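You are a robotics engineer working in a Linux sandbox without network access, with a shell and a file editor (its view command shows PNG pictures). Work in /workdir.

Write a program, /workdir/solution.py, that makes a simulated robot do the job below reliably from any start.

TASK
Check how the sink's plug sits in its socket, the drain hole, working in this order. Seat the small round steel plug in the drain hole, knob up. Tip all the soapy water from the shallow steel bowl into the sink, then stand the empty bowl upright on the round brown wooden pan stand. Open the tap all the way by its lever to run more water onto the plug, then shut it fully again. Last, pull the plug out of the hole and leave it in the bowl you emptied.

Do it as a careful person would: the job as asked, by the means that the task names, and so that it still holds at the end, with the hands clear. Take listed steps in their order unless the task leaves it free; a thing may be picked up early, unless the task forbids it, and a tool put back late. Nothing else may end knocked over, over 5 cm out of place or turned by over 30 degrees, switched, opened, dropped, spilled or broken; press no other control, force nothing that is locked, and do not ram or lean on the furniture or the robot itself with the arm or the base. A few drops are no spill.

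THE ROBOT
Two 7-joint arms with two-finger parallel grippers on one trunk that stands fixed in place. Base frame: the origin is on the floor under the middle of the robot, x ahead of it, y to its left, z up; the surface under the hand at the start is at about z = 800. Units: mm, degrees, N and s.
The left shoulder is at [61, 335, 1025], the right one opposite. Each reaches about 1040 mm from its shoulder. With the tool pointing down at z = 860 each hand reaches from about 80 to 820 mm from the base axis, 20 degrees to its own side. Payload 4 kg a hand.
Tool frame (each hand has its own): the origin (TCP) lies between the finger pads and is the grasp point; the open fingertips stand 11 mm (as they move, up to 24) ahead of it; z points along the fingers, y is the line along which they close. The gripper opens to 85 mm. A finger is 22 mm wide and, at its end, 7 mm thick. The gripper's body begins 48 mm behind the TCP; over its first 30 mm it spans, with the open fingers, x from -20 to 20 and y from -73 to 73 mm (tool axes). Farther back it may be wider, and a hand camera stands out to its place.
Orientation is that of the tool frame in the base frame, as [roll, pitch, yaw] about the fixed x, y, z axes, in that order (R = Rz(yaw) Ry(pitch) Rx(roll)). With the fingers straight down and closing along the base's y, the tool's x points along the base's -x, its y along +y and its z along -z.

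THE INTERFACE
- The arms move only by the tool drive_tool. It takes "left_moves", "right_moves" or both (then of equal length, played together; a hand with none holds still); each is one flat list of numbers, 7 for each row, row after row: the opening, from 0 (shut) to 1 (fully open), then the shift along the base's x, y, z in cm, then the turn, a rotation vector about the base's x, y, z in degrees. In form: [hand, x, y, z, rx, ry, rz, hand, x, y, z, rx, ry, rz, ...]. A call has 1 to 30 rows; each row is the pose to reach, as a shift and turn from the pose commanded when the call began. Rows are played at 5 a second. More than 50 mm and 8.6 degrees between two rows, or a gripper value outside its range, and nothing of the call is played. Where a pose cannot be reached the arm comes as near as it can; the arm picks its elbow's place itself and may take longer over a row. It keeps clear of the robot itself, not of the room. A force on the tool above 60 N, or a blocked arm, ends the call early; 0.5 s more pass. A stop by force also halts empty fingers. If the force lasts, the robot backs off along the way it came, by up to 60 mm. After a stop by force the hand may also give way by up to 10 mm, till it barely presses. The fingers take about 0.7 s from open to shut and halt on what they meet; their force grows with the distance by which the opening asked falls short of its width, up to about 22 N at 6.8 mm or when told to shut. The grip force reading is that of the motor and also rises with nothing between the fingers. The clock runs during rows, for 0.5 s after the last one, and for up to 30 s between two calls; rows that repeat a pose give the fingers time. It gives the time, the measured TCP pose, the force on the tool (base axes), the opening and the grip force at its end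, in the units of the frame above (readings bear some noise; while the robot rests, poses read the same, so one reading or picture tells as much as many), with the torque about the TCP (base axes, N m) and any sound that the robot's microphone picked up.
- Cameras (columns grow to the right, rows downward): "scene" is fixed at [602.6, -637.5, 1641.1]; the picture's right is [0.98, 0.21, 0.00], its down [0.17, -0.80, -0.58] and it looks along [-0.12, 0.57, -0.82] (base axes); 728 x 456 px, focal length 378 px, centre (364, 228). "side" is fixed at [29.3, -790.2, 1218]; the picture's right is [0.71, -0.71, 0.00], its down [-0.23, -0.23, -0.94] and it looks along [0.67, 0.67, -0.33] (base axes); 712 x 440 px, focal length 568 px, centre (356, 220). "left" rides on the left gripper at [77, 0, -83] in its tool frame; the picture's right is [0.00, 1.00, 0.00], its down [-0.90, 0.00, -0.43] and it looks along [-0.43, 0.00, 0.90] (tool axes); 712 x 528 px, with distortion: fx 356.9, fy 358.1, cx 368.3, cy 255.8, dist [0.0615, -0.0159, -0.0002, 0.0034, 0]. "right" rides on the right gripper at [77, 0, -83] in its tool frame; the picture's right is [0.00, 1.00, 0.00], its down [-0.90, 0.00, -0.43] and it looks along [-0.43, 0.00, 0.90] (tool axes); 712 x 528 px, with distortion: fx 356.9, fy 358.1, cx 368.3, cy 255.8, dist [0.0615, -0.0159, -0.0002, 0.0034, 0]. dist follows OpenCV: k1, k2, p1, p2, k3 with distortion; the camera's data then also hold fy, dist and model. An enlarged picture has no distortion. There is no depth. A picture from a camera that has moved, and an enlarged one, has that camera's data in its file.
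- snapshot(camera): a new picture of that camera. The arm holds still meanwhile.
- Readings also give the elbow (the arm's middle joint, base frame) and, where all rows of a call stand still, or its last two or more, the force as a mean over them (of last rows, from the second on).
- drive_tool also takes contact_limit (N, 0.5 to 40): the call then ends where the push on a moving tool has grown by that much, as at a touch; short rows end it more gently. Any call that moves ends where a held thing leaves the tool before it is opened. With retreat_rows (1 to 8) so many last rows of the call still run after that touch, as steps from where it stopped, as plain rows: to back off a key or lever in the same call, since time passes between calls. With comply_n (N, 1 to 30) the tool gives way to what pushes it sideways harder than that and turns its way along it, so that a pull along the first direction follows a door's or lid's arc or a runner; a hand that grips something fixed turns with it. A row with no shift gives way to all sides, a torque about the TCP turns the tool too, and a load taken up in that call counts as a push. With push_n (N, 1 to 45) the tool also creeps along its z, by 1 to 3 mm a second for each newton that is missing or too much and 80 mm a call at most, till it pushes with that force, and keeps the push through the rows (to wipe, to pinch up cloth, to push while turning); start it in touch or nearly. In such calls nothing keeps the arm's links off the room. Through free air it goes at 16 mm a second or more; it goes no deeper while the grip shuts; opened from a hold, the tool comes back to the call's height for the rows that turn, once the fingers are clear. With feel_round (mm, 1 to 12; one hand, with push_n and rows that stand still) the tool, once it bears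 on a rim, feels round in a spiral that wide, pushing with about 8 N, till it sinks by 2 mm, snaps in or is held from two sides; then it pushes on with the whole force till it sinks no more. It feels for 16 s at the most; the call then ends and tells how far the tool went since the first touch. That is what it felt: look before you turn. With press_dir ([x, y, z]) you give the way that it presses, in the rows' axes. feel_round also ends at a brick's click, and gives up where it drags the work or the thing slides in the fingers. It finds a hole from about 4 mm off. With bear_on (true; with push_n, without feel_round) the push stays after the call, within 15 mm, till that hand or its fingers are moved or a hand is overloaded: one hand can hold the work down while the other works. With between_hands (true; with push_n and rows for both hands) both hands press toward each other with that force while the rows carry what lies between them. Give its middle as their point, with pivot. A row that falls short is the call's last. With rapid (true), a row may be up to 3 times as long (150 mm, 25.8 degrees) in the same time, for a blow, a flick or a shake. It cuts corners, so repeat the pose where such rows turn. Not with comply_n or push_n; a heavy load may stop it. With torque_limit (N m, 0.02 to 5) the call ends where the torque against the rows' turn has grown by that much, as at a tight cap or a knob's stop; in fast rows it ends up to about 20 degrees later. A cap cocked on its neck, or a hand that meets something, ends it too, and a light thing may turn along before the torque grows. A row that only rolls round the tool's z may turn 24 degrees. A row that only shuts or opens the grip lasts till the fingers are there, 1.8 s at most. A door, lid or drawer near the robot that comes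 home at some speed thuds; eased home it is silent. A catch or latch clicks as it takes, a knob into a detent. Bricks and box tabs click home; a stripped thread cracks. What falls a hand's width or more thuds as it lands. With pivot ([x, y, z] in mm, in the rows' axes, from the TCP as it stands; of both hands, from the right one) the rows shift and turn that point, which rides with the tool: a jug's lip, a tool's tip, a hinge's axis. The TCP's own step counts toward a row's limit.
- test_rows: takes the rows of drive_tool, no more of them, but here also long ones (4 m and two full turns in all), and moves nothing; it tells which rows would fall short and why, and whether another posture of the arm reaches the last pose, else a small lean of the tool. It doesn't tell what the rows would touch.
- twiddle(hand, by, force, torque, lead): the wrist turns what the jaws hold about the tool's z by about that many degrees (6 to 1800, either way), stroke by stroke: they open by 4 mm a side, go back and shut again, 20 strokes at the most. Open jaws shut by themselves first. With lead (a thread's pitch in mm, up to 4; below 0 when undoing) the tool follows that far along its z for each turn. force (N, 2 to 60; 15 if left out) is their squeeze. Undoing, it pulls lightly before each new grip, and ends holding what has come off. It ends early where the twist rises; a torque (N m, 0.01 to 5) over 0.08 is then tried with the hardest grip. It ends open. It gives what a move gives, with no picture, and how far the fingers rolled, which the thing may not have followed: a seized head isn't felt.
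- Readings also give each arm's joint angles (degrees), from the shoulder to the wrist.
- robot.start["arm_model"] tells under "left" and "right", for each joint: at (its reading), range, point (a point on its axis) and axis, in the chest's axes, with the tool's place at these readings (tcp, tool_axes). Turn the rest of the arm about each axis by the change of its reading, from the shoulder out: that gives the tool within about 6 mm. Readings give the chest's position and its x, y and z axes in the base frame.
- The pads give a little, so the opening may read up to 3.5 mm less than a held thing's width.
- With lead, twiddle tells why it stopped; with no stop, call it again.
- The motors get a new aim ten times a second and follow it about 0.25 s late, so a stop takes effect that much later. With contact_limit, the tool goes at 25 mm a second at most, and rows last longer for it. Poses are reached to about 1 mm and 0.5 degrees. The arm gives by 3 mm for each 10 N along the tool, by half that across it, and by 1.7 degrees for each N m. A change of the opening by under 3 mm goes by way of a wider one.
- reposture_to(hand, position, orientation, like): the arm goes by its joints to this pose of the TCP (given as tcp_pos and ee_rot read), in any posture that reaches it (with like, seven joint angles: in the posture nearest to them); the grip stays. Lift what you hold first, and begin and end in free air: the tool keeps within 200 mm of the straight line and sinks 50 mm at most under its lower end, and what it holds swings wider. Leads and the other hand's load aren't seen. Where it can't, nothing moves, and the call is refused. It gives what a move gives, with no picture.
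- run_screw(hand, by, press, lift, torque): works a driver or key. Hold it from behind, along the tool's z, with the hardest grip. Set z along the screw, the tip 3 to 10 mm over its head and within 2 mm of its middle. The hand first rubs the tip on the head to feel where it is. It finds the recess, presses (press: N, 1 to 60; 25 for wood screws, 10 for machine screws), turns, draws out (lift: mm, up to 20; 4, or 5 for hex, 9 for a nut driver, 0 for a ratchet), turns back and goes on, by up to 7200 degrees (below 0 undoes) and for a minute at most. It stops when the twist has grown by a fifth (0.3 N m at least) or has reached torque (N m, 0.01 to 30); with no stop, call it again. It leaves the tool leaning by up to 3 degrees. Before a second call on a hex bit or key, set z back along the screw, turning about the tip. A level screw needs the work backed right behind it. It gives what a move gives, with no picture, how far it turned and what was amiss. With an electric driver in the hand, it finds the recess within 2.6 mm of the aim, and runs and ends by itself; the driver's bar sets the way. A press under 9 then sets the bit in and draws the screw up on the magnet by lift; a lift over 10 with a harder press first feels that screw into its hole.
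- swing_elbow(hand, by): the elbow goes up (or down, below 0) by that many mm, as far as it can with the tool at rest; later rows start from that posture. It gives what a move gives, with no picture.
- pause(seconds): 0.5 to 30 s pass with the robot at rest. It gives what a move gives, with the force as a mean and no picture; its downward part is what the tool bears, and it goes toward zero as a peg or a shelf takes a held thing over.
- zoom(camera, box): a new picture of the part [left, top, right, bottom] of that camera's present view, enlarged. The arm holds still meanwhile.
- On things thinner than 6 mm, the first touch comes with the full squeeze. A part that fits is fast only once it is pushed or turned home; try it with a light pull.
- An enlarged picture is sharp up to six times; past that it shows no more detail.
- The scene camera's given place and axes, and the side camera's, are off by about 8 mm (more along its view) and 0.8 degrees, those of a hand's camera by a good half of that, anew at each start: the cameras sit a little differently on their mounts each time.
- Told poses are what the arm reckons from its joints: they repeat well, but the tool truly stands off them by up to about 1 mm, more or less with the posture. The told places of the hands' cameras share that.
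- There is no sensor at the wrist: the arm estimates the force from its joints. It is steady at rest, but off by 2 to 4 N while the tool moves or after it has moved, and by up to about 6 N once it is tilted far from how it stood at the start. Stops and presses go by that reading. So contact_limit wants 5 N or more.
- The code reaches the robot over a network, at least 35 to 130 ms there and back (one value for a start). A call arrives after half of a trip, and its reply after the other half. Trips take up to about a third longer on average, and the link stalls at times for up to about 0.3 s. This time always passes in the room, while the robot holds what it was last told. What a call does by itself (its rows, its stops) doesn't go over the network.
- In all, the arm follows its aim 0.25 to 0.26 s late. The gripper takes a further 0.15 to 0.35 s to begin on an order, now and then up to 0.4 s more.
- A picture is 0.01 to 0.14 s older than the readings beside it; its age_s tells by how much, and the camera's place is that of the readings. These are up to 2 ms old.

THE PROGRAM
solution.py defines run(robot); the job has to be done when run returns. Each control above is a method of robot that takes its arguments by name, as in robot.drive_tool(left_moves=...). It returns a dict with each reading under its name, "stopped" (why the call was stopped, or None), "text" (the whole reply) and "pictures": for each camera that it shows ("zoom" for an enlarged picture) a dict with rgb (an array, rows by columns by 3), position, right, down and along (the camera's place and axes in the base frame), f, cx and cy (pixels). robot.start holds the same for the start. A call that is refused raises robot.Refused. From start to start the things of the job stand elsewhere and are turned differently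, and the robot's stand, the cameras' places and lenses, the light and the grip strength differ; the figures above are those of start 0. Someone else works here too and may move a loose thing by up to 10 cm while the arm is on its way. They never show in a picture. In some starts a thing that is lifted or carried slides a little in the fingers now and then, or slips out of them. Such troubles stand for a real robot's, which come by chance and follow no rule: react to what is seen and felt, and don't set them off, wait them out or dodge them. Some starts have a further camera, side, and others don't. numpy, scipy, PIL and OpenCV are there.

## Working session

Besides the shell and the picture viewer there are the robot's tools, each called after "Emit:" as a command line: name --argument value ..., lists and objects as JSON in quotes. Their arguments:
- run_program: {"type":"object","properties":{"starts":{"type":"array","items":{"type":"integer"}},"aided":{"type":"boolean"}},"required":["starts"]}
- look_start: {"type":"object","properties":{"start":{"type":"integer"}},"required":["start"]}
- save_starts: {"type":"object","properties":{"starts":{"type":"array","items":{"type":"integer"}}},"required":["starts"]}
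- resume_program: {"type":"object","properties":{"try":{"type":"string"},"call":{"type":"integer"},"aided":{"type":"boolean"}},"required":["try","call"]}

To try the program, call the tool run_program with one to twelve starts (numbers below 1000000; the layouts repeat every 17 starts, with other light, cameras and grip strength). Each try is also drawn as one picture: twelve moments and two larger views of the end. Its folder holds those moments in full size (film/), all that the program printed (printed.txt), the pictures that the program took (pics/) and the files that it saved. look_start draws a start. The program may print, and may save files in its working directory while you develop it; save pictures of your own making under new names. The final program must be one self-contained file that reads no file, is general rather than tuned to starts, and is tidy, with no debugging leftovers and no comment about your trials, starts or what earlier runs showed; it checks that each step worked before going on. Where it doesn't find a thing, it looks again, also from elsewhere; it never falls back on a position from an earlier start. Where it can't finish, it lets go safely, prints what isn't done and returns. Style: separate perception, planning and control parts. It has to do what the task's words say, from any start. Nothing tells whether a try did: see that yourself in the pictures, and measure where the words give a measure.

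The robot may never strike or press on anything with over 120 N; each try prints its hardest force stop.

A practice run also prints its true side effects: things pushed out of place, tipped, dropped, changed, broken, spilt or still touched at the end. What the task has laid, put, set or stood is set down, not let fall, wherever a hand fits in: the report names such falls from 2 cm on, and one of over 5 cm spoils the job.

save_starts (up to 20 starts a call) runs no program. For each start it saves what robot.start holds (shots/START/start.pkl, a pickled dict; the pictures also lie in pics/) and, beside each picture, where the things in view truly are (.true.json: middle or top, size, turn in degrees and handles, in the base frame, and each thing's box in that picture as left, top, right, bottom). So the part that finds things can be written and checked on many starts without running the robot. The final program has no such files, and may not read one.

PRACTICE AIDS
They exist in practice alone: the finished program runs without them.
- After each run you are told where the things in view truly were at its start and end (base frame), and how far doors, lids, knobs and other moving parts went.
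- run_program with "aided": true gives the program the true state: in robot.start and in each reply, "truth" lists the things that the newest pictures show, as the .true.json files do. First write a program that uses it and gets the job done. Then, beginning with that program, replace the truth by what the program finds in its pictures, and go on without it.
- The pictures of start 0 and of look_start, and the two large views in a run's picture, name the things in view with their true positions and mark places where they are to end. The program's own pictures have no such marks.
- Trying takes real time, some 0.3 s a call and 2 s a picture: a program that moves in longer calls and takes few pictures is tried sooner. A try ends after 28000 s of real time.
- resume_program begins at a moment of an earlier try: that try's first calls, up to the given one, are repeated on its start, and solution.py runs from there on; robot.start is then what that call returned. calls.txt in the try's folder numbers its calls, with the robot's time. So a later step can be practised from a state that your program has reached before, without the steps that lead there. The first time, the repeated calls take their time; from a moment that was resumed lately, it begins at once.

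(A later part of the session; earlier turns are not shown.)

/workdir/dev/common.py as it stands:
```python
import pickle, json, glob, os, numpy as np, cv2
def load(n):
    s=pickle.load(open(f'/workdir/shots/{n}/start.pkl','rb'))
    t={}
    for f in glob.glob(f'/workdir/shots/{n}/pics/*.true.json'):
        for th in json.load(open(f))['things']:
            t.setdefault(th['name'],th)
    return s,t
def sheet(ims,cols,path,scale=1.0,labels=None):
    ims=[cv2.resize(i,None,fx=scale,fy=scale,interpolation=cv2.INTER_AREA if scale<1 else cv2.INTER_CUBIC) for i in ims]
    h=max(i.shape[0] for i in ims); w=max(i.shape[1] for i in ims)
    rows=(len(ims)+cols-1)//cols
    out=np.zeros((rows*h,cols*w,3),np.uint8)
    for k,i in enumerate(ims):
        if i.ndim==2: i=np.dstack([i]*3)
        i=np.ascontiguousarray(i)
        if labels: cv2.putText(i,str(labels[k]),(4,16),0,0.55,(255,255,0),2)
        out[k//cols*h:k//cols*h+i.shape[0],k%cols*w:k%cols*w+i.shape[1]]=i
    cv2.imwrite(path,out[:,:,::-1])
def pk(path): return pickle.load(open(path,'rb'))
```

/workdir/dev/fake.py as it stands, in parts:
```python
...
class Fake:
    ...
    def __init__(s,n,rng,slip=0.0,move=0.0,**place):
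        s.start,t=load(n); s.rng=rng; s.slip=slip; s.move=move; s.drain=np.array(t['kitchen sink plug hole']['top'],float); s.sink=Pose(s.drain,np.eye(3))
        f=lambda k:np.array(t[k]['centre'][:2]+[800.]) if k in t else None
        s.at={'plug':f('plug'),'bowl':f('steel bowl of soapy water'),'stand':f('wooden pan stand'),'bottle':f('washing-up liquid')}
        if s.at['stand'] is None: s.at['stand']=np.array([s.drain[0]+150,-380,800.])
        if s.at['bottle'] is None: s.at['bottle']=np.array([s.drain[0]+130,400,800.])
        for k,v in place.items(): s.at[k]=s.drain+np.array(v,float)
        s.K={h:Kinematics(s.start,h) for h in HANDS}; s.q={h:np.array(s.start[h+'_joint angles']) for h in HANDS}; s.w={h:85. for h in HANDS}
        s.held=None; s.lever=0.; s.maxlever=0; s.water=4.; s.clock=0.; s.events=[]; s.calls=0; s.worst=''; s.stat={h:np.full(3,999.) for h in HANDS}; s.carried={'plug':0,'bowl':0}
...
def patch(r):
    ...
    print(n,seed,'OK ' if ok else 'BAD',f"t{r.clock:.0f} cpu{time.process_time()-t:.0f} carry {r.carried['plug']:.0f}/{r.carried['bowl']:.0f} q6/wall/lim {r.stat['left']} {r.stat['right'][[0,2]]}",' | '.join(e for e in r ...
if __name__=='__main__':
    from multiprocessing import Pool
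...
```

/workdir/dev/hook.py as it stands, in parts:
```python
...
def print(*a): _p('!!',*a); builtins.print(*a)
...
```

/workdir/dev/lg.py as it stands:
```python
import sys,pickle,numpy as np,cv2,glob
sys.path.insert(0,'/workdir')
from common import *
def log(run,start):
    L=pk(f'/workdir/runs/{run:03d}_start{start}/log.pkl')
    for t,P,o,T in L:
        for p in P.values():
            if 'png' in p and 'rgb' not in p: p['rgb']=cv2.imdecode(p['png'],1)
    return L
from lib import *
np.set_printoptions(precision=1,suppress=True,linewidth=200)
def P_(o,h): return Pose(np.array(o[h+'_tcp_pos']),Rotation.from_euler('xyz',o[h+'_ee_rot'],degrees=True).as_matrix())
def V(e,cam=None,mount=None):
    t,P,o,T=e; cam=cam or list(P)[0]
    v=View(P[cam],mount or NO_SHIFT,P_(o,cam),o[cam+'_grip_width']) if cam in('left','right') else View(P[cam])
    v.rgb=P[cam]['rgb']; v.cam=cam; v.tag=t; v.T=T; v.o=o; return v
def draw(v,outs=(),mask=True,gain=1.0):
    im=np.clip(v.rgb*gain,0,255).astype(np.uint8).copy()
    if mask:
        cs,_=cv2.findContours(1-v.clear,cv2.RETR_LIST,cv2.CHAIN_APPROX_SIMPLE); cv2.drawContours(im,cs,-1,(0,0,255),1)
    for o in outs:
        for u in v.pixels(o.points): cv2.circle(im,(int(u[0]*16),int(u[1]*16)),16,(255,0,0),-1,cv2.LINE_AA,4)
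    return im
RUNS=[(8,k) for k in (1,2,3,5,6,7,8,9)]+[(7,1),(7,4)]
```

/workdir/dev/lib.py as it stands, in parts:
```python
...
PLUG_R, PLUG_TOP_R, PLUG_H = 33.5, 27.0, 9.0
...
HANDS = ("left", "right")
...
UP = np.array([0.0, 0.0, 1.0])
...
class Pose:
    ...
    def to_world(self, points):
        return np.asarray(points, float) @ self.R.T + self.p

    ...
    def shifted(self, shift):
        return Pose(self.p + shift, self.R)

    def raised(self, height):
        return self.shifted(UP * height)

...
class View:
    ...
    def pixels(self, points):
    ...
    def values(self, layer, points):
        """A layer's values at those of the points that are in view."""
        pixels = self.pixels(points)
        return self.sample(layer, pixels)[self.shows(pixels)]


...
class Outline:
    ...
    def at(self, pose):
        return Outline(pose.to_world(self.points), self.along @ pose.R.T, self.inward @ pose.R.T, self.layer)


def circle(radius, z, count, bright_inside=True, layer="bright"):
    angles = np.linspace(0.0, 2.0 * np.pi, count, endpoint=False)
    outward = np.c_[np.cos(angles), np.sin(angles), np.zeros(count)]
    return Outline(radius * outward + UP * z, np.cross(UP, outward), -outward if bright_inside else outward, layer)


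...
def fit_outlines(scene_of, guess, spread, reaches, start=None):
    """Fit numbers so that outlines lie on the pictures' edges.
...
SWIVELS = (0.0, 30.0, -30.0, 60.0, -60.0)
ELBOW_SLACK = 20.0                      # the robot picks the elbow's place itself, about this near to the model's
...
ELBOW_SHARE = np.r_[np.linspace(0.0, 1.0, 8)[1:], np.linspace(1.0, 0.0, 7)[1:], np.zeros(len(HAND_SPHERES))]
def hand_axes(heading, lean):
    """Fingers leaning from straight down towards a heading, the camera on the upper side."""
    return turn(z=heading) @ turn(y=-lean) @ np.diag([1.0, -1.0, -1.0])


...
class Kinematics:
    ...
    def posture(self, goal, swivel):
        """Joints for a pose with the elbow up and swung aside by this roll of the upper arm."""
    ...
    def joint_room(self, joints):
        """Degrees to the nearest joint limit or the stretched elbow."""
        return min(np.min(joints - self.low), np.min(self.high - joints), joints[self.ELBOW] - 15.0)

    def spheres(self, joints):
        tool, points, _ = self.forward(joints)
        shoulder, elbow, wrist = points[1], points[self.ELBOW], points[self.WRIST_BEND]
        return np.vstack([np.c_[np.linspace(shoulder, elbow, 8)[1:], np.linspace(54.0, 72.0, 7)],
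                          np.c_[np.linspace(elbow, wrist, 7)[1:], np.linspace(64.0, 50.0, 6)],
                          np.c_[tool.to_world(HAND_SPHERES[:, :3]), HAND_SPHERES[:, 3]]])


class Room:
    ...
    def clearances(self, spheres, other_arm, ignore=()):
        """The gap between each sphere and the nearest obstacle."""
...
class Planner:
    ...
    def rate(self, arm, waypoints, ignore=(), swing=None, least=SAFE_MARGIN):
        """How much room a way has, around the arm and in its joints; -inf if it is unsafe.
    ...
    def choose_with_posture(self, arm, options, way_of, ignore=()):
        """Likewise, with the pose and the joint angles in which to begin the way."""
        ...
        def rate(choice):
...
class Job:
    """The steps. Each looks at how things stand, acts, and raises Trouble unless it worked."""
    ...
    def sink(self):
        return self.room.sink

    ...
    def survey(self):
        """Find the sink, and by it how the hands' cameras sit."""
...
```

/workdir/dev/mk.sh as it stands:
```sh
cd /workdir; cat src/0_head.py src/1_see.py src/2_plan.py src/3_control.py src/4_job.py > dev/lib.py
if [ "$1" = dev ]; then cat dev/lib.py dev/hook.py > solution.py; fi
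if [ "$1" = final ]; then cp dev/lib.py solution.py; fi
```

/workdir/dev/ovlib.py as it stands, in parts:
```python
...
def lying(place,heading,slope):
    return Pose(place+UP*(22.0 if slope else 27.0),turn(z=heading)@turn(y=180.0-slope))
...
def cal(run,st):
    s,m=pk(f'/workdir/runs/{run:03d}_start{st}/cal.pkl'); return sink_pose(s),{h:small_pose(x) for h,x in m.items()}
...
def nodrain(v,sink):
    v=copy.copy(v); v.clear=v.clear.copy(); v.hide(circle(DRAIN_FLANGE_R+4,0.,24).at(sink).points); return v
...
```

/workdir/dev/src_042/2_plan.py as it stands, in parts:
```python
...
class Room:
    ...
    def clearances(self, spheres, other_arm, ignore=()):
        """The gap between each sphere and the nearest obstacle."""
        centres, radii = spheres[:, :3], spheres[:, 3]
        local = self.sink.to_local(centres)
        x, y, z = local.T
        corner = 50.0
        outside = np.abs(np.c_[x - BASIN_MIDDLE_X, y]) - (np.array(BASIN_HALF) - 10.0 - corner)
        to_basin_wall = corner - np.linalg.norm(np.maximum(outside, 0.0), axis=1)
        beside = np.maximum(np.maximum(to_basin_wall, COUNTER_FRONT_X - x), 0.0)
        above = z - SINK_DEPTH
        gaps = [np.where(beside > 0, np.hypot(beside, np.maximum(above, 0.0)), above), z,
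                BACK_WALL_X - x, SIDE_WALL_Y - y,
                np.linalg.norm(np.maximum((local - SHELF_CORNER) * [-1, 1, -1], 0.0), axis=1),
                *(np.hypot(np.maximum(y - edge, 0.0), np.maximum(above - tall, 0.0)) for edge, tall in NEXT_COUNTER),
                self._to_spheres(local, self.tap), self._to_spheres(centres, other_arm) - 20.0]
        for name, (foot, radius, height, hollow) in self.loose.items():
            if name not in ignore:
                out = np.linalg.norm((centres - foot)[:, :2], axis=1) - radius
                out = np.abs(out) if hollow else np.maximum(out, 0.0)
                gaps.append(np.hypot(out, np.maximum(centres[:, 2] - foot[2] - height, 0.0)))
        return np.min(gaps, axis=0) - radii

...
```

View /tmp/ov.png

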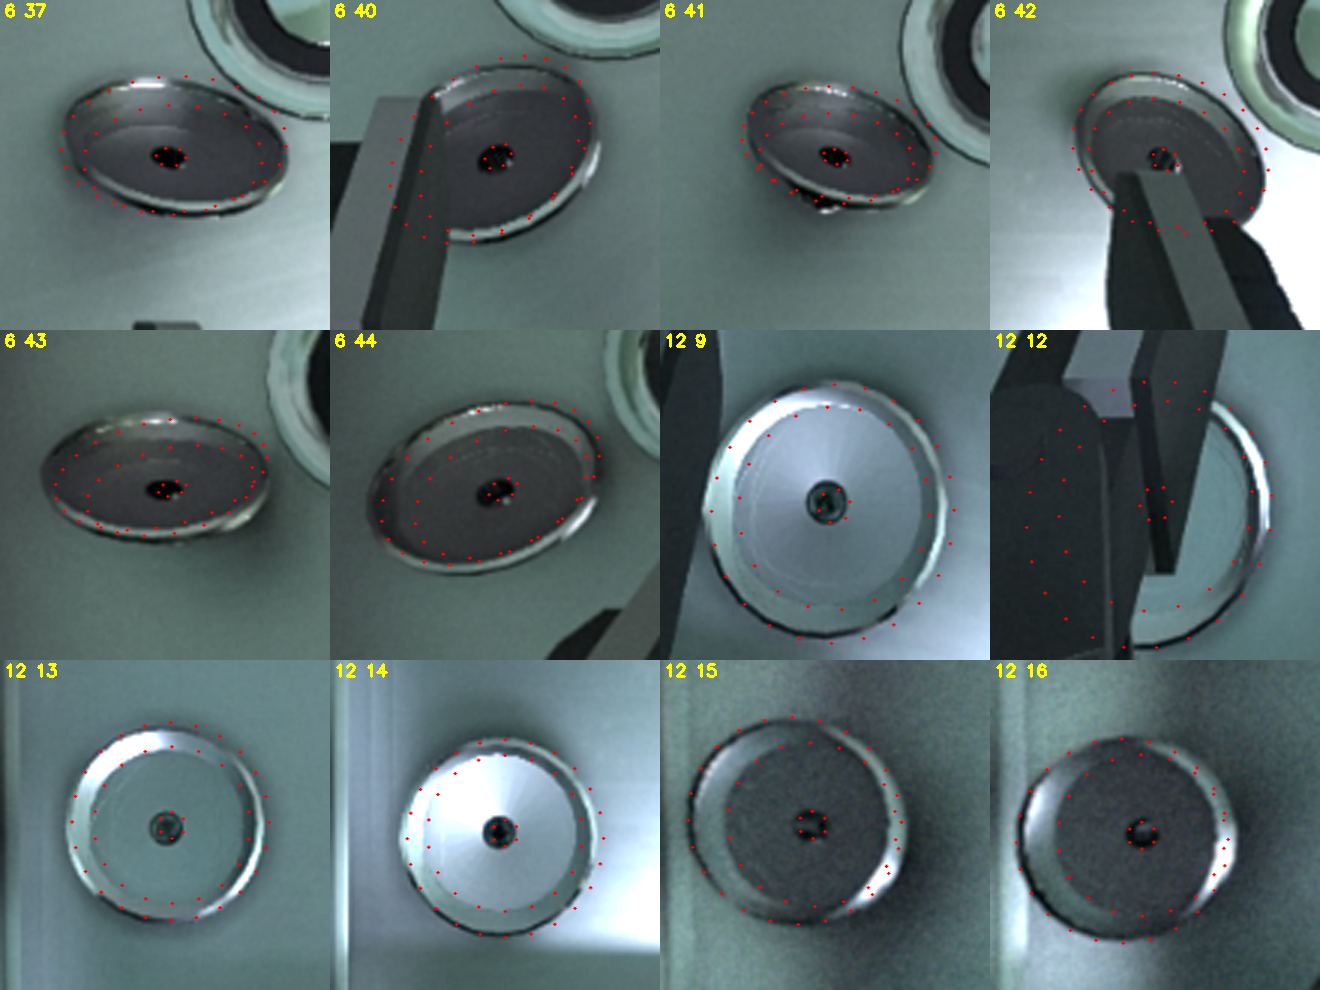

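```bash
cd /workdir/dev && cat > t_ov3.py <<'E'
from ovlib import *
from scipy.optimize import minimize
ims=[];labs=[]
def crop(v,c,outs,lab):
    u=v.pixels(np.array([c],float))[0]; x,y=u.astype(int); r=55; S=3
    pad=cv2.copyMakeBorder(np.clip(v.rgb*1.4,0,255).astype(np.uint8),r,r,r,r,0)
    if not(0<=x<712 and 0<=y<528): return
    im=cv2.resize(pad[y:y+2*r,x:x+2*r],None,fx=S,fy=S,interpolation=cv2.INTER_CUBIC)
    for o in outs:
        for q in v.pixels(o.points)[::2]: cv2.circle(im,(int((q[0]-x+r+.5)*S*16),int((q[1]-y+r+.5)*S*16)),16,(255,0,0),-1,cv2.LINE_AA,4)
    ims.append(im); labs.append(lab)
for st,ks,h0,s0 in ((6,(37,40,41,42,43,44),165,41),(12,(9,13,14,15,16),0,0)):
    L=log(19,st); sink,M=cal(19,st); print(sink.p)
    for k in ks:
        cam=list(L[k][1])[0]; v=nodrain(V(L[k],cam,M[cam]),sink); c=np.array(L[k][3]['plug']['centre'],float)
        p0=np.r_[c[:2]+(np.array([8.5,-2.5]) if s0 else 0),sink.p[2]]
        def scene(n): 
            P=lying(np.r_[n[:2],sink.p[2]],n[2],s0); return [(v,circle(n[3],1.0,48,layer='lines').at(P)),(v,circle(4.8,n[4],16,bright_inside=False).at(P))]
        n,sup=fit_outlines(scene,[*p0[:2],h0,33.5,7],[5,5,30,2,4],(5,3,2,1.5))
        print(st,k,n,sup)
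        crop(v,c,[o for _,o in scene(n)],f'{st} {k}')
sheet(ims,4,'/tmp/ov.png',1,labs)
E
python t_ov3.py
```

```text
[674.1  -0.3 631.3]
6 37 [633.4  69.8 162.4  34.    7.9] [(38, 44), (16, 16)]
6 40 [632.9  71.5 171.5  33.5   7.2] [(26, 28), (16, 16)]
6 41 [633.7  70.2 163.9  33.7   7.9] [(39, 43), (16, 16)]
6 42 [632.1  70.6 168.8  33.5   7. ] [(31, 31), (0, 0)]
6 43 [633.   72.3 162.4  34.2   7.7] [(41, 48), (16, 16)]
6 44 [632.6  72.9 164.7  31.9   8.2] [(42, 48), (16, 16)]
[624.2  -0.1 632. ]
12 9 [536.2 157.8   3.8  33.1   6.7] [(27, 37), (13, 16)]
12 13 [534.1 157.8   8.8  32.6   6.8] [(45, 48), (14, 16)]
12 14 [534.8 157.5  -3.7  33.1   7.4] [(42, 48), (13, 16)]
12 15 [534.9 158.4   5.9  33.1   8.8] [(45, 48), (14, 16)]
12 16 [534.7 157.7   3.8  33.1  10. ] [(39, 48), (14, 16)]
```

View /tmp/ov.png

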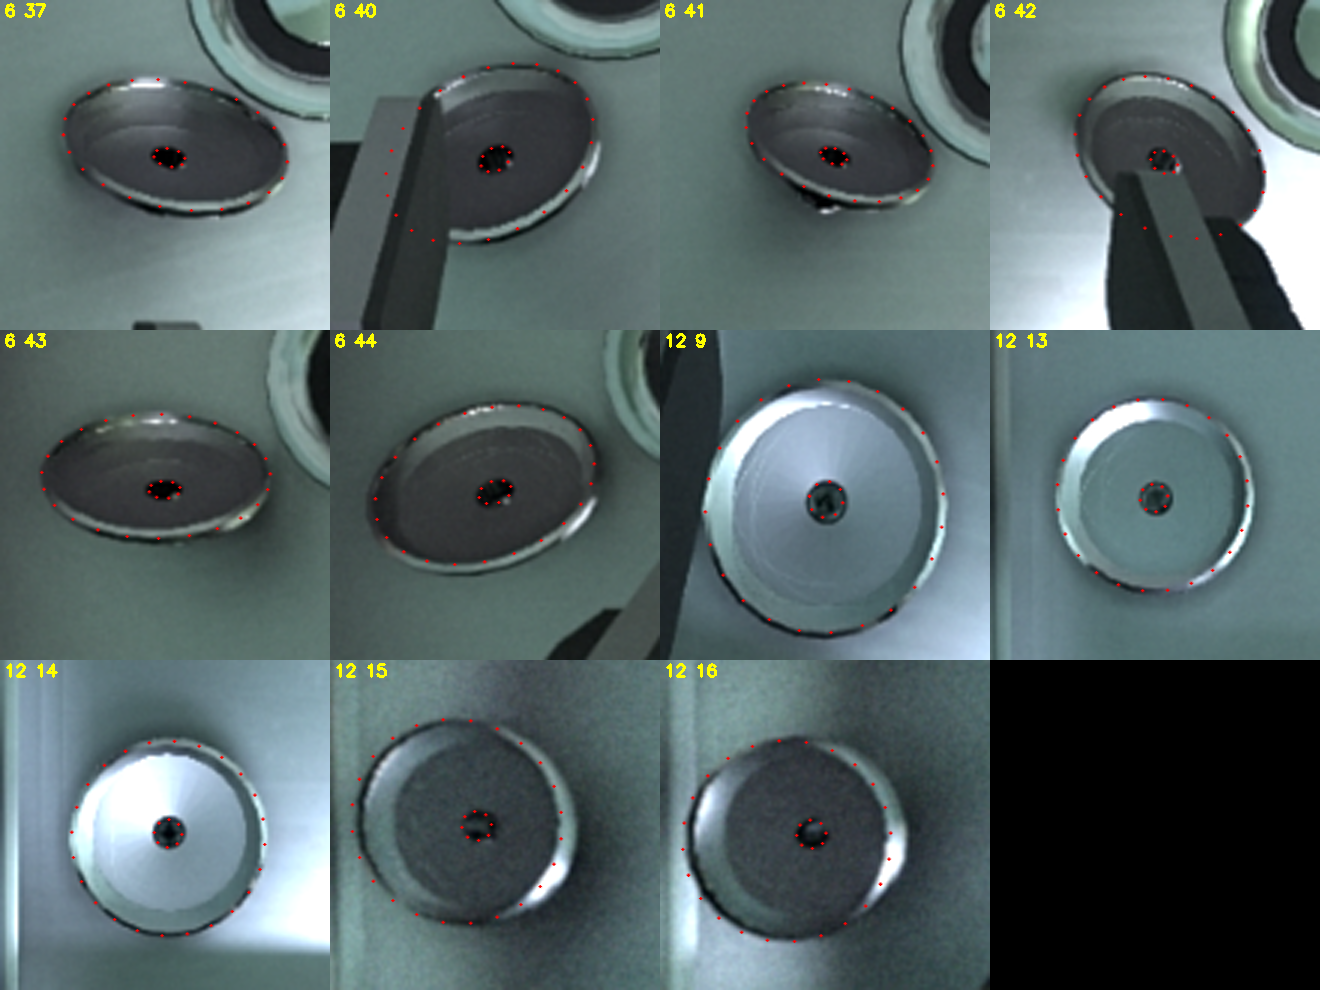

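```bash
cd /workdir/dev && cat > t_ov4.py <<'E'
from fake import *
def across(place,heading,tilt,lean):
    axes=hand_axes(heading,lean); height=27. if abs(tilt)==180 else PLUG_R*abs(np.sin(np.radians(tilt)))
    return Pose(place+UP*height-4.0*axes[:,2],axes)
def setup(n):
    r=Fake(n,np.random.default_rng(0)); patch(r); job=Job(r); job.survey(); return r,job
def best(job,arm,way):
    try: o,st,q=job.hands.planner.choose_with_posture(arm,[0],lambda _:way)
    except Trouble: return -99
    return job.hands.planner.rate(arm,[st,*way[1:]],(),q)
if __name__=='__main__':
  seen=set()
  for n in range(17):
    d=load(n)[1]['kitchen sink plug hole']['top'][0]
    if d in seen or d not in eval(sys.argv[1]): continue
    seen.add(d); r,job=setup(n); sink=job.sink
    for hand in HANDS:
        arm=job.arms[hand]; s=arm.side
        for l0,l1 in ((-30,55),(-20,62),(-30,62),(-40,55),(-40,62)):
            row=[]
            for h in (45,60,75,90):
              for p0,p1 in (((-70,0),(-40,-140)),((-70,50),(40,-140)),((-20,70),(-20,-140))):
                g=across(sink.to_world([p0[0],s*p0[1],0]),-s*h,139,l0); rel=across(sink.to_world([p1[0],s*p1[1],0]),-s*h,139-l1+l0,l1)
                way=[g.raised(190),g.raised(45),g,g.raised(25),rel.raised(20),rel]
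                row.append(best(job,arm,way))
            print(d,hand,l0,l1,np.array(row),flush=True)
E
(python t_ov4.py '(573,623)' > /tmp/a.txt &  python t_ov4.py '(673,723)' > /tmp/b.txt; wait); cat /tmp/a.txt /tmp/b.txt; nproc
```

```text
623.0 left -30 55 [-99 -99 -99 -99 -99 -99 -99 -99 -99 -99 -99 -99]
623.0 left -20 62 [-99 -99 -99 -99 -99 -99 -99 -99 -99 -99 -99 -99]
623.0 left -30 62 [-99 -99 -99 -99 -99 -99 -99 -99 -99 -99 -99 -99]
623.0 left -40 55 [-99 -99 -99 -99 -99 -99 -99 -99 -99 -99 -99 -99]
623.0 left -40 62 [-99 -99 -99 -99 -99 -99 -99 -99 -99 -99 -99 -99]
623.0 right -30 55 [-99 -99 -99 -99 -99 -99 -99 -99 -99 -99 -99 -99]
623.0 right -20 62 [-99 -99 -99 -99 -99 -99 -99 -99 -99 -99 -99 -99]
623.0 right -30 62 [-99 -99 -99 -99 -99 -99 -99 -99 -99 -99 -99 -99]
623.0 right -40 55 [-99 -99 -99 -99 -99 -99 -99 -99 -99 -99 -99 -99]
623.0 right -40 62 [-99 -99 -99 -99 -99 -99 -99 -99 -99 -99 -99 -99]
573.0 left -30 55 [-99 -99 -99 -99 -99 -99 -99 -99 -99 -99 -99 -99]
573.0 left -20 62 [-99 -99 -99 -99 -99 -99 -99 -99 -99 -99 -99 -99]
573.0 left -30 62 [-99 -99 -99 -99 -99 -99 -99 -99 -99 -99 -99 -99]
573.0 left -40 55 [-99 -99 -99 -99 -99 -99 -99 -99 -99 -99 -99 -99]
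573.0 left -40 62 [-99 -99 -99 -99 -99 -99 -99 -99 -99 -99 -99 -99]
573.0 right -30 55 [-99 -99 -99 -99 -99 -99 -99 -99 -99 -99 -99 -99]
573.0 right -20 62 [-99 -99 -99 -99 -99 -99 -99 -99 -99 -99 -99 -99]
573.0 right -30 62 [-99 -99 -99 -99 -99 -99 -99 -99 -99 -99 -99 -99]
573.0 right -40 55 [-99 -99 -99 -99 -99 -99 -99 -99 -99 -99 -99 -99]
573.0 right -40 62 [-99 -99 -99 -99 -99 -99 -99 -99 -99 -99 -99 -99]
723.0 left -30 55 [-99 -99 -99 -99 -99 -99 -99 -99 -99 -99 -99 -99]
723.0 left -20 62 [-99 -99 -99 -99 -99 -99 -99 -99 -99 -99 -99 -99]
723.0 left -30 62 [-99 -99 -99 -99 -99 -99 -99 -99 -99 -99 -99 -99]
723.0 left -40 55 [-99 -99 -99 -99 -99 -99 -99 -99 -99 -99 -99 -99]
723.0 left -40 62 [-99 -99 -99 -99 -99 -99 -99 -99 -99 -99 -99 -99]
723.0 right -30 55 [-99 -99 -99 -99 -99 -99 -99 -99 -99 -99 -99 -99]
723.0 right -20 62 [-99 -99 -99 -99 -99 -99 -99 -99 -99 -99 -99 -99]
723.0 right -30 62 [-99 -99 -99 -99 -99 -99 -99 -99 -99 -99 -99 -99]
723.0 right -40 55 [-99 -99 -99 -99 -99 -99 -99 -99 -99 -99 -99 -99]
723.0 right -40 62 [-99 -99 -99 -99 -99 -99 -99 -99 -99 -99 -99 -99]
673.0 left -30 55 [-99 -99 -99 -99 -99 -99 -99 -99 -99 -99 -99 -99]
673.0 left -20 62 [-99 -99 -99 -99 -99 -99 -99 -99 -99 -99 -99 -99]
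673.0 left -30 62 [-99 -99 -99 -99 -99 -99 -99 -99 -99 -99 -99 -99]
673.0 left -40 55 [-99 -99 -99 -99 -99 -99 -99 -99 -99 -99 -99 -99]
673.0 left -40 62 [-99 -99 -99 -99 -99 -99 -99 -99 -99 -99 -99 -99]
673.0 right -30 55 [-99 -99 -99 -99 -99 -99 -99 -99 -99 -99 -99 -99]
673.0 right -20 62 [-99 -99 -99 -99 -99 -99 -99 -99 -99 -99 -99 -99]
673.0 right -30 62 [-99 -99 -99 -99 -99 -99 -99 -99 -99 -99 -99 -99]
673.0 right -40 55 [-99 -99 -99 -99 -99 -99 -99 -99 -99 -99 -99 -99]
673.0 right -40 62 [-99 -99 -99 -99 -99 -99 -99 -99 -99 -99 -99 -99]
2
```

```bash
cd /workdir/dev && cat > t_ov5.py <<'E'
from t_ov4 import *
def diag(job,arm,P):
    other=next(a for a in job.arms.values() if a is not arm); ob=other.model.spheres(other.joints); out=[]
    for sw in SWIVELS:
        q=arm.model.posture(P,sw)
        if q is None: continue
        g=job.room.clearances(arm.model.spheres(q),ob)-ELBOW_SLACK*ELBOW_SHARE; jr=2*arm.model.joint_room(q)
        out.append((min(g.min(),jr),f's{np.argmin(g)}' if g.min()<jr else f'j{np.argmin(np.minimum(q-arm.model.low,arm.model.high-q))}',q))
    if not out: return '   ----   '
    m,w,q=max(out,key=lambda o:o[0]); return f'{m:4.0f} {w:4s} '
if __name__=='__main__':
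  for n in range(17):
    if load(n)[1]['kitchen sink plug hole']['top'][0]==int(sys.argv[1]): break
  r,job=setup(n); sink=job.sink; arm=job.arms['right']
  for p in ((-70,0),(-70,-70),(-120,-100)):
    print('place',p,'headings',list(range(-180,180,30)))
    for l in (-35,-25,-10,0,20):
        print(l,''.join(diag(job,arm,across(sink.to_world([*p,0]),h,139,l)) for h in range(-180,180,30)))
  for p in ((-40,140),(40,150),(-100,150),(-100,-150),(60,-150)):
    print('place',p)
    for l in (50,55,60,65):
        print(l,''.join(diag(job,arm,across(sink.to_world([*p,0]),h,54,l)) for h in range(-120,121,20)))
E
python t_ov5.py 623
```

```text
place (-70, 0) headings [-180, -150, -120, -90, -60, -30, 0, 30, 60, 90, 120, 150]
-35  -21 s27   -16 s27    11 s30    11 s30    11 s30    11 s30     ----      ----      ----     11 s26    11 s26   -16 s23  
-25   -3 s23    -1 s27    11 s13    11 s30    11 s30    11 s13    10 s11    -0 j5     11 s30    11 s26    11 s26    -1 s23  
-10   11 s26    11 s13    11 s30    11 s30    11 s13     4 s18    -5 s18     4 s18    11 s13    11 s13    11 s13    11 s26  
0   11 s13    11 s13    11 s13    11 s13    11 s13    11 s13    11 s13    11 s13    11 s26    11 s13    11 s13    11 s30  
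20    1 s11    11 s26    11 s26    11 s26    11 s13    11 s30    11 s13    11 s13    11 s26    11 s30    11 s26    11 s13  
place (-70, -70) headings [-180, -150, -120, -90, -60, -30, 0, 30, 60, 90, 120, 150]
-35  -21 s27   -16 s27    -6 s23   -11 s27    -6 s27    11 s30     0 j5      ----     11 s26    11 s26    11 s26   -16 s23  
-25   -3 s27    -1 s27     9 s23     7 s27     9 s27    11 s13    11 s30    10 s11    11 s30    11 s26    11 s26    -1 s23  
-10   11 s13    11 s30    11 s13    11 s30    11 s13    11 s13    11 s13    11 s18    11 s13    11 s13    11 s13    11 s13  
0   11 s13    11 s13    11 s13    11 s13    11 s13    11 s13    11 s13    11 s13    11 s13    11 s13    11 s13    11 s13  
20   11 s13     4 s18    11 s26    11 s13    11 s13    11 s13    11 s13    11 s30    11 s30    11 s13    11 s30    11 s30  
place (-120, -100) headings [-180, -150, -120, -90, -60, -30, 0, 30, 60, 90, 120, 150]
-35 -133 s20  -133 s20   -80 s23  -133 s20   -80 s27     4 s27    11 s26    11 s30    11 s26    11 s26   -80 s23  -133 s20  
-25 -112 s20  -112 s20   -22 s27   -58 s23   -21 s27    11 s30    11 s30    11 s13    11 s13    11 s26   -17 s23  -112 s20  
-10  -83 s20   -22 s27    -0 s27    -0 s20     8 s27    11 s13    11 s13    11 s13    11 s13    11 s13    -0 s23   -22 s23  
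0  -14 s20    -3 s20    11 s13    11 s13    11 s13    11 s13    11 s30    11 s13    11 s30    11 s13    11 s13    -3 s20  
20   11 s13    11 s13    11 s26    11 s30    11 s30     0 s22    -9 s22     0 s22    11 s26    11 s26    11 s26    11 s26  
place (-40, 140)
50    ----      ----      ----      ----    -67 s15   -33 s16   -34 s16   -24 s16   -10 s17    11 s13    11 s13    11 s13    11 s13  
55    ----      ----      ----      ----      ----    -59 s16   -59 s16   -39 s17   -26 s17    -3 s18     4 s18     4 s18     4 s18  
60    ----      ----      ----      ----      ----    -75 s16   -75 s16   -75 s16   -44 s18   -22 s18    -6 s18    -6 s18   -10 s18  
65    ----      ----      ----      ----      ----    -91 s16   -91 s16   -91 s16   -76 s17   -31 s18    -8 s18    -8 s18     ----   
place (40, 150)
50    ----      ----      ----      ----      ----    -26 s16    -1 s24     5 s18    11 s13    11 s13    11 s13    11 s13     ----   
55    ----      ----      ----      ----      ----    -39 s17   -21 s18   -20 s18     4 s18     4 s18     4 s18     4 s18     ----   
60    ----      ----      ----      ----      ----    -57 s17   -44 s18   -44 s18   -14 s18    -6 s18    -6 s18    -6 s18     ----   
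65    ----      ----      ----      ----      ----    -76 s17   -69 s18   -69 s18   -26 s18    -8 s18    -8 s18    -8 s18     ----   
place (-100, 150)
50    ----      ----      ----      ----   -132 s22   -67 s15   -89 s14   -67 s15   -44 s16   -17 s17    11 s13    11 s13    11 s13  
55    ----      ----      ----      ----   -141 s22   -99 s14   -99 s14   -99 s14   -79 s15   -32 s17     4 s18     4 s18     4 s18  
60    ----      ----      ----      ----   -151 s22  -110 s14  -151 s22  -110 s14   -92 s15   -44 s18    -6 s18    -6 s18    -6 s18  
65    ----      ----      ----      ----      ----   -121 s14  -160 s22  -121 s14  -106 s15   -77 s17    -8 s18    -8 s18    -8 s18  
place (-100, -150)
50   11 s13    11 s13    11 s13   -17 s17   -44 s16   -67 s15   -89 s14   -67 s15  -132 s22  -132 s22  -132 s22  -132 s22  -132 s22  
55    ----      4 s18     4 s18   -32 s17   -79 s15   -99 s14   -99 s14   -99 s14  -141 s22  -141 s22  -141 s22  -141 s22  -141 s22  
60    ----     -6 s18    -6 s18   -44 s18   -92 s15  -110 s14  -110 s14  -110 s14  -151 s22  -151 s22  -151 s22  -151 s22  -150 s22  
65    ----     -8 s18    -8 s18   -77 s17  -106 s15  -121 s14  -160 s22  -121 s14  -160 s22  -160 s22  -160 s22  -160 s22  -160 s22  
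place (60, -150)
50    ----      ----    -11 j3     11 s13    11 s13    11 s13    -1 s28   -26 s16  -119 s28  -132 s22  -132 s22  -132 s22     ----   
55    ----      ----      ----      4 s18     4 s18   -12 s18   -19 s18   -39 s17  -124 s28  -141 s22  -141 s22  -141 s22     ----   
60    ----      ----      ----     -6 s18    -6 s18   -38 s18   -44 s18   -57 s17  -151 s22  -151 s22  -151 s22  -151 s22     ----   
65    ----      ----      ----     -8 s18    -8 s18   -56 s18   -69 s18   -77 s17  -160 s22  -160 s22  -160 s22  -160 s22     ----   
```

```bash
cd /workdir && python - <<'E'
p='src/2_plan.py'; s=open(p).read()
s=s.replace("""        to_basin_wall = corner - np.linalg.norm(np.maximum(outside, 0.0), axis=1)
""","""        to_basin_wall = corner - np.linalg.norm(np.maximum(outside, 0.0), axis=1) - np.minimum(outside.max(axis=1), 0.0)
""")
open(p,'w').write(s)
E
sh dev/mk.sh; cd dev; python t_ov5.py 623 | tail -25; (python t_ov4.py '(573,623)' > /tmp/a.txt &  python t_ov4.py '(673,723)' > /tmp/b.txt; wait); cat /tmp/a.txt /tmp/b.txt; md5sum ../solution.py
```

```text
place (-40, 140)
50    ----      ----      ----      ----    -67 s15   -33 s16   -34 s16   -24 s16   -10 s17    16 s30    15 s26    15 s30    16 s26  
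55    ----      ----      ----      ----      ----    -59 s16   -59 s16   -39 s17   -26 s17    -3 s18    15 s26    15 s26     7 s18  
60    ----      ----      ----      ----      ----    -75 s16   -75 s16   -75 s16   -44 s18   -22 s18    15 s30    15 s26   -10 s18  
65    ----      ----      ----      ----      ----    -91 s16   -91 s16   -91 s16   -76 s17   -31 s18    10 s22    10 s22     ----   
place (40, 150)
50    ----      ----      ----      ----      ----    -26 s16    -1 s24     5 s18    15 s26    16 s26    16 s26    16 s26     ----   
55    ----      ----      ----      ----      ----    -39 s17   -21 s18   -20 s18     6 s18    15 s30    15 s26    10 s18     ----   
60    ----      ----      ----      ----      ----    -57 s17   -44 s18   -44 s18   -14 s18    15 s30    15 s26    -2 s18     ----   
65    ----      ----      ----      ----      ----    -76 s17   -69 s18   -69 s18   -26 s18    10 s22    10 s22    -6 s18     ----   
place (-100, 150)
50    ----      ----      ----      ----   -132 s22   -67 s15   -89 s14   -67 s15   -44 s16   -17 s17    16 s26    16 s26    15 s30  
55    ----      ----      ----      ----   -141 s22   -99 s14   -99 s14   -99 s14   -79 s15   -32 s17    15 s30    16 s26    15 s26  
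60    ----      ----      ----      ----   -151 s22  -110 s14  -151 s22  -110 s14   -92 s15   -44 s18     5 s18    15 s26    15 s30  
65    ----      ----      ----      ----      ----   -121 s14  -160 s22  -121 s14  -106 s15   -77 s17     2 s18    10 s22    10 s22  
place (-100, -150)
50   15 s30    16 s30    16 s26   -17 s17   -44 s16   -67 s15   -89 s14   -67 s15  -132 s22  -132 s22  -132 s22  -132 s22  -132 s22  
55    ----     15 s30    15 s30   -32 s17   -79 s15   -99 s14   -99 s14   -99 s14  -141 s22  -141 s22  -141 s22  -141 s22  -141 s22  
60    ----     15 s30     5 s18   -44 s18   -92 s15  -110 s14  -110 s14  -110 s14  -151 s22  -151 s22  -151 s22  -151 s22  -150 s22  
65    ----      6 j5     -2 s11   -77 s17  -106 s15  -121 s14  -160 s22  -121 s14  -160 s22  -160 s22  -160 s22  -160 s22  -160 s22  
place (60, -150)
50    ----      ----    -11 j3     16 s30    16 s30    15 s18    -1 s28   -26 s16  -119 s28  -132 s22  -132 s22  -132 s22     ----   
55    ----      ----      ----     16 s26    15 s30   -12 s18   -19 s18   -39 s17  -124 s28  -141 s22  -141 s22  -141 s22     ----   
60    ----      ----      ----     15 s10     5 s18   -38 s18   -44 s18   -57 s17  -151 s22  -151 s22  -151 s22  -151 s22     ----   
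65    ----      ----      ----     10 s22    -6 s18   -56 s18   -69 s18   -77 s17  -160 s22  -160 s22  -160 s22  -160 s22     ----   
623.0 left -30 55 [-99 -99 -99 -99 -99 -99 -99 -99 -99 -99 -99 -99]
623.0 left -20 62 [-99 -99 -99 -99 -99 -99 -99 -99 -99 -99 -99 -99]
623.0 left -30 62 [-99 -99 -99 -99 -99 -99 -99 -99 -99 -99 -99 -99]
623.0 left -40 55 [-99 -99 -99 -99 -99 -99 -99 -99 -99 -99 -99 -99]
623.0 left -40 62 [-99 -99 -99 -99 -99 -99 -99 -99 -99 -99 -99 -99]
623.0 right -30 55 [-99 -99 -99 -99 -99 -99 -99 -99 -99 -99 -99 -99]
623.0 right -20 62 [-99 -99 -99 -99 -99 -99 -99 -99 -99 -99 -99 -99]
623.0 right -30 62 [-99 -99 -99 -99 -99 -99 -99 -99 -99 -99 -99 -99]
623.0 right -40 55 [-99 -99 -99 -99 -99 -99 -99 -99 -99 -99 -99 -99]
623.0 right -40 62 [-99 -99 -99 -99 -99 -99 -99 -99 -99 -99 -99 -99]
573.0 left -30 55 [-99 -99 -99 -99 -99 -99 -99 -99 -99 -99 -99 -99]
573.0 left -20 62 [-99 -99 -99 -99 -99 -99 -99 -99 -99 -99 -99 -99]
573.0 left -30 62 [-99 -99 -99 -99 -99 -99 -99 -99 -99 -99 -99 -99]
573.0 left -40 55 [-99 -99 -99 -99 -99 -99 -99 -99 -99 -99 -99 -99]
573.0 left -40 62 [-99 -99 -99 -99 -99 -99 -99 -99 -99 -99 -99 -99]
573.0 right -30 55 [-99 -99 -99 -99 -99 -99 -99 -99 -99 -99 -99 -99]
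573.0 right -20 62 [-99 -99 -99 -99 -99 -99 -99 -99 -99 -99 -99 -99]
573.0 right -30 62 [-99 -99 -99 -99 -99 -99 -99 -99 -99 -99 -99 -99]
573.0 right -40 55 [-99 -99 -99 -99 -99 -99 -99 -99 -99 -99 -99 -99]
573.0 right -40 62 [-99 -99 -99 -99 -99 -99 -99 -99 -99 -99 -99 -99]
723.0 left -30 55 [-99 -99 -99 -99 -99 -99 -99 -99 -99 -99 -99 -99]
723.0 left -20 62 [-99 -99 -99 -99 -99 -99 -99 -99 -99 -99 -99 -99]
723.0 left -30 62 [-99 -99 -99 -99 -99 -99 -99 -99 -99 -99 -99 -99]
723.0 left -40 55 [-99 -99 -99 -99 -99 -99 -99 -99 -99 -99 -99 -99]
723.0 left -40 62 [-99 -99 -99 -99 -99 -99 -99 -99 -99 -99 -99 -99]
723.0 right -30 55 [-99 -99 -99 -99 -99 -99 -99 -99 -99 -99 -99 -99]
723.0 right -20 62 [-99 -99 -99 -99 -99 -99 -99 -99 -99 -99 -99 -99]
723.0 right -30 62 [-99 -99 -99 -99 -99 -99 -99 -99 -99 -99 -99 -99]
723.0 right -40 55 [-99 -99 -99 -99 -99 -99 -99 -99 -99 -99 -99 -99]
723.0 right -40 62 [-99 -99 -99 -99 -99 -99 -99 -99 -99 -99 -99 -99]
673.0 left -30 55 [-99 -99 -99 -99 -99 -99 -99 -99 -99 -99 -99 -99]
673.0 left -20 62 [-99 -99 -99 -99 -99 -99 -99 -99 -99 -99 -99 -99]
673.0 left -30 62 [-99 -99 -99 -99 -99 -99 -99 -99 -99 -99 -99 -99]
673.0 left -40 55 [-99 -99 -99 -99 -99 -99 -99 -99 -99 -99 -99 -99]
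673.0 left -40 62 [-99 -99 -99 -99 -99 -99 -99 -99 -99 -99 -99 -99]
673.0 right -30 55 [-99 -99 -99 -99 -99 -99 -99 -99 -99 -99 -99 -99]
673.0 right -20 62 [-99 -99 -99 -99 -99 -99 -99 -99 -99 -99 -99 -99]
673.0 right -30 62 [-99 -99 -99 -99 -99 -99 -99 -99 -99 -99 -99 -99]
673.0 right -40 55 [-99 -99 -99 -99 -99 -99 -99 -99 -99 -99 -99 -99]
673.0 right -40 62 [-99 -99 -99 -99 -99 -99 -99 -99 -99 -99 -99 -99]
fad4a39dcc7b5e5b50c3023422d4032a  ../solution.py
```

```bash
cd /workdir/dev && cat > t_ov6.py <<'E'
from t_ov4 import *
def first(d):
    for n in range(17):
        if load(n)[1]['kitchen sink plug hole']['top'][0]==d: return n
if __name__=='__main__':
  r,job=setup(first(int(sys.argv[1]))); sink=job.sink
  for hand in ('right',):
    arm=job.arms[hand]; s=arm.side
    for p in ((-70,0),(-70,70),(-70,-70)):
      print(hand,'place',p,'headings',list(range(-180,180,30)))
      for l0 in (-30,-15,0):
        row=[];row0=[]
        for h in range(-180,180,30):
            g=across(sink.to_world([*p,0]),h,139,l0); far=g.shifted(-g.R[:,2]*100+UP*100)
            row0.append(best(job,arm,[far,g.raised(45),g]))
            b=-99
            for h1,p1 in ((85,(-60,145)),):
                rel=across(sink.to_world([p1[0],-s*p1[1],0]),-s*h1,139-60+l0,60)
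                mid=across(sink.to_world([-70,0,25]),-s*h1,139,10)
                b=max(b,best(job,arm,[far,g.raised(45),g,g.raised(25),rel.raised(20),rel]))
            row.append(b)
        print(l0,np.array(row0),np.array(row),flush=True)
E
(python t_ov6.py 573 > /tmp/a.txt &  python t_ov6.py 723 > /tmp/b.txt; wait); cat /tmp/a.txt /tmp/b.txt
```

```text
right place (-70, 0) headings [-180, -150, -120, -90, -60, -30, 0, 30, 60, 90, 120, 150]
-30 [-99. -99.  40.  40.  40.  40. -99. -99. -99. -99. -99. -99.] [-99. -99. -99.  37.  38.  25. -99. -99. -99. -99. -99. -99.]
-15 [ 36.  39.  39.  40.  37. -99. -99. -99. -99. -99.  40.  39.] [-99. -99. -99.  24.  38. -99. -99. -99. -99. -99. -99.  39.]
0 [ 36.  37.  37.  37.  35. -99. -99. -99. -99. -99.  37.  37.] [-99. -99. -99.  18.  37. -99. -99. -99. -99. -99. -99. -99.]
right place (-70, 70) headings [-180, -150, -120, -90, -60, -30, 0, 30, 60, 90, 120, 150]
-30 [-99. -99.  40.  40. -99. -99. -99. -99. -99. -99. -99. -99.] [-99. -99. -99.  37. -99. -99. -99. -99. -99. -99. -99. -99.]
-15 [ 35.  39.  40.  38. -99. -99. -99. -99. -99. -99. -99.  39.] [ 33. -99. -99.   6. -99. -99. -99. -99. -99. -99. -99.  38.]
0 [-99 -99 -99 -99 -99 -99 -99 -99 -99 -99 -99 -99] [-99 -99 -99 -99 -99 -99 -99 -99 -99 -99 -99 -99]
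right place (-70, -70) headings [-180, -150, -120, -90, -60, -30, 0, 30, 60, 90, 120, 150]
-30 [-99. -99. -99. -99. -99.  40. -99. -99. -99. -99.  40. -99.] [-99. -99. -99. -99. -99.  38. -99. -99. -99. -99.  39. -99.]
-15 [ 36.  39.  40.  39.  40.  40. -99. -99. -99. -99.  40.  39.] [-99. -99. -99.  27.  39.  40. -99. -99. -99. -99.  40.  39.]
0 [ 40.  40.  40.  40.  40.  40.  39. -99. -99.  39.  40.  40.] [-99. -99. -99.  18.  40.  40.  24. -99. -99.  40.  40.  40.]
right place (-70, 0) headings [-180, -150, -120, -90, -60, -30, 0, 30, 60, 90, 120, 150]
-30 [-99. -99.  40.  40.  39. -99. -99. -99. -99. -99. -99. -99.] [-99. -99. -99.  37.  37. -99. -99. -99. -99. -99. -99. -99.]
-15 [ 35.  39.  40.  40.  38. -99. -99. -99. -99. -99.  40.  39.] [ 35.  37. -99.  34.  38. -99. -99. -99. -99. -99.  39.  39.]
0 [ 37.  37.  38.  37.  35. -99. -99. -99. -99.  37.  37.  37.] [-99. -99. -99.  27.  38. -99. -99. -99. -99. -99.  37. -99.]
right place (-70, 70) headings [-180, -150, -120, -90, -60, -30, 0, 30, 60, 90, 120, 150]
-30 [-99. -99.  40.  40. -99. -99. -99. -99. -99. -99. -99. -99.] [-99. -99. -99.  37. -99. -99. -99. -99. -99. -99. -99. -99.]
-15 [ 35.  39.  40.  37. -99. -99. -99. -99. -99. -99. -99.  39.] [ 34.  34. -99.  32. -99. -99. -99. -99. -99. -99. -99. -99.]
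0 [-99 -99 -99 -99 -99 -99 -99 -99 -99 -99 -99 -99] [-99 -99 -99 -99 -99 -99 -99 -99 -99 -99 -99 -99]
right place (-70, -70) headings [-180, -150, -120, -90, -60, -30, 0, 30, 60, 90, 120, 150]
-30 [-99. -99. -99. -99. -99. -99. -99. -99. -99. -99.  40. -99.] [-99. -99. -99. -99. -99. -99. -99. -99. -99. -99.  40. -99.]
-15 [ 35.  39.  40.  39.  40. -99. -99. -99. -99.  37.  40.  39.] [ 36.  38. -99.  36.  39. -99. -99. -99. -99. -99.  40.  39.]
0 [ 40.  40.  40.  40.  40.  40.  39. -99. -99.  39.  40.  40.] [ 40. -99. -99.  31.  40.  40.  40. -99. -99.  39.  40.  40.]
```

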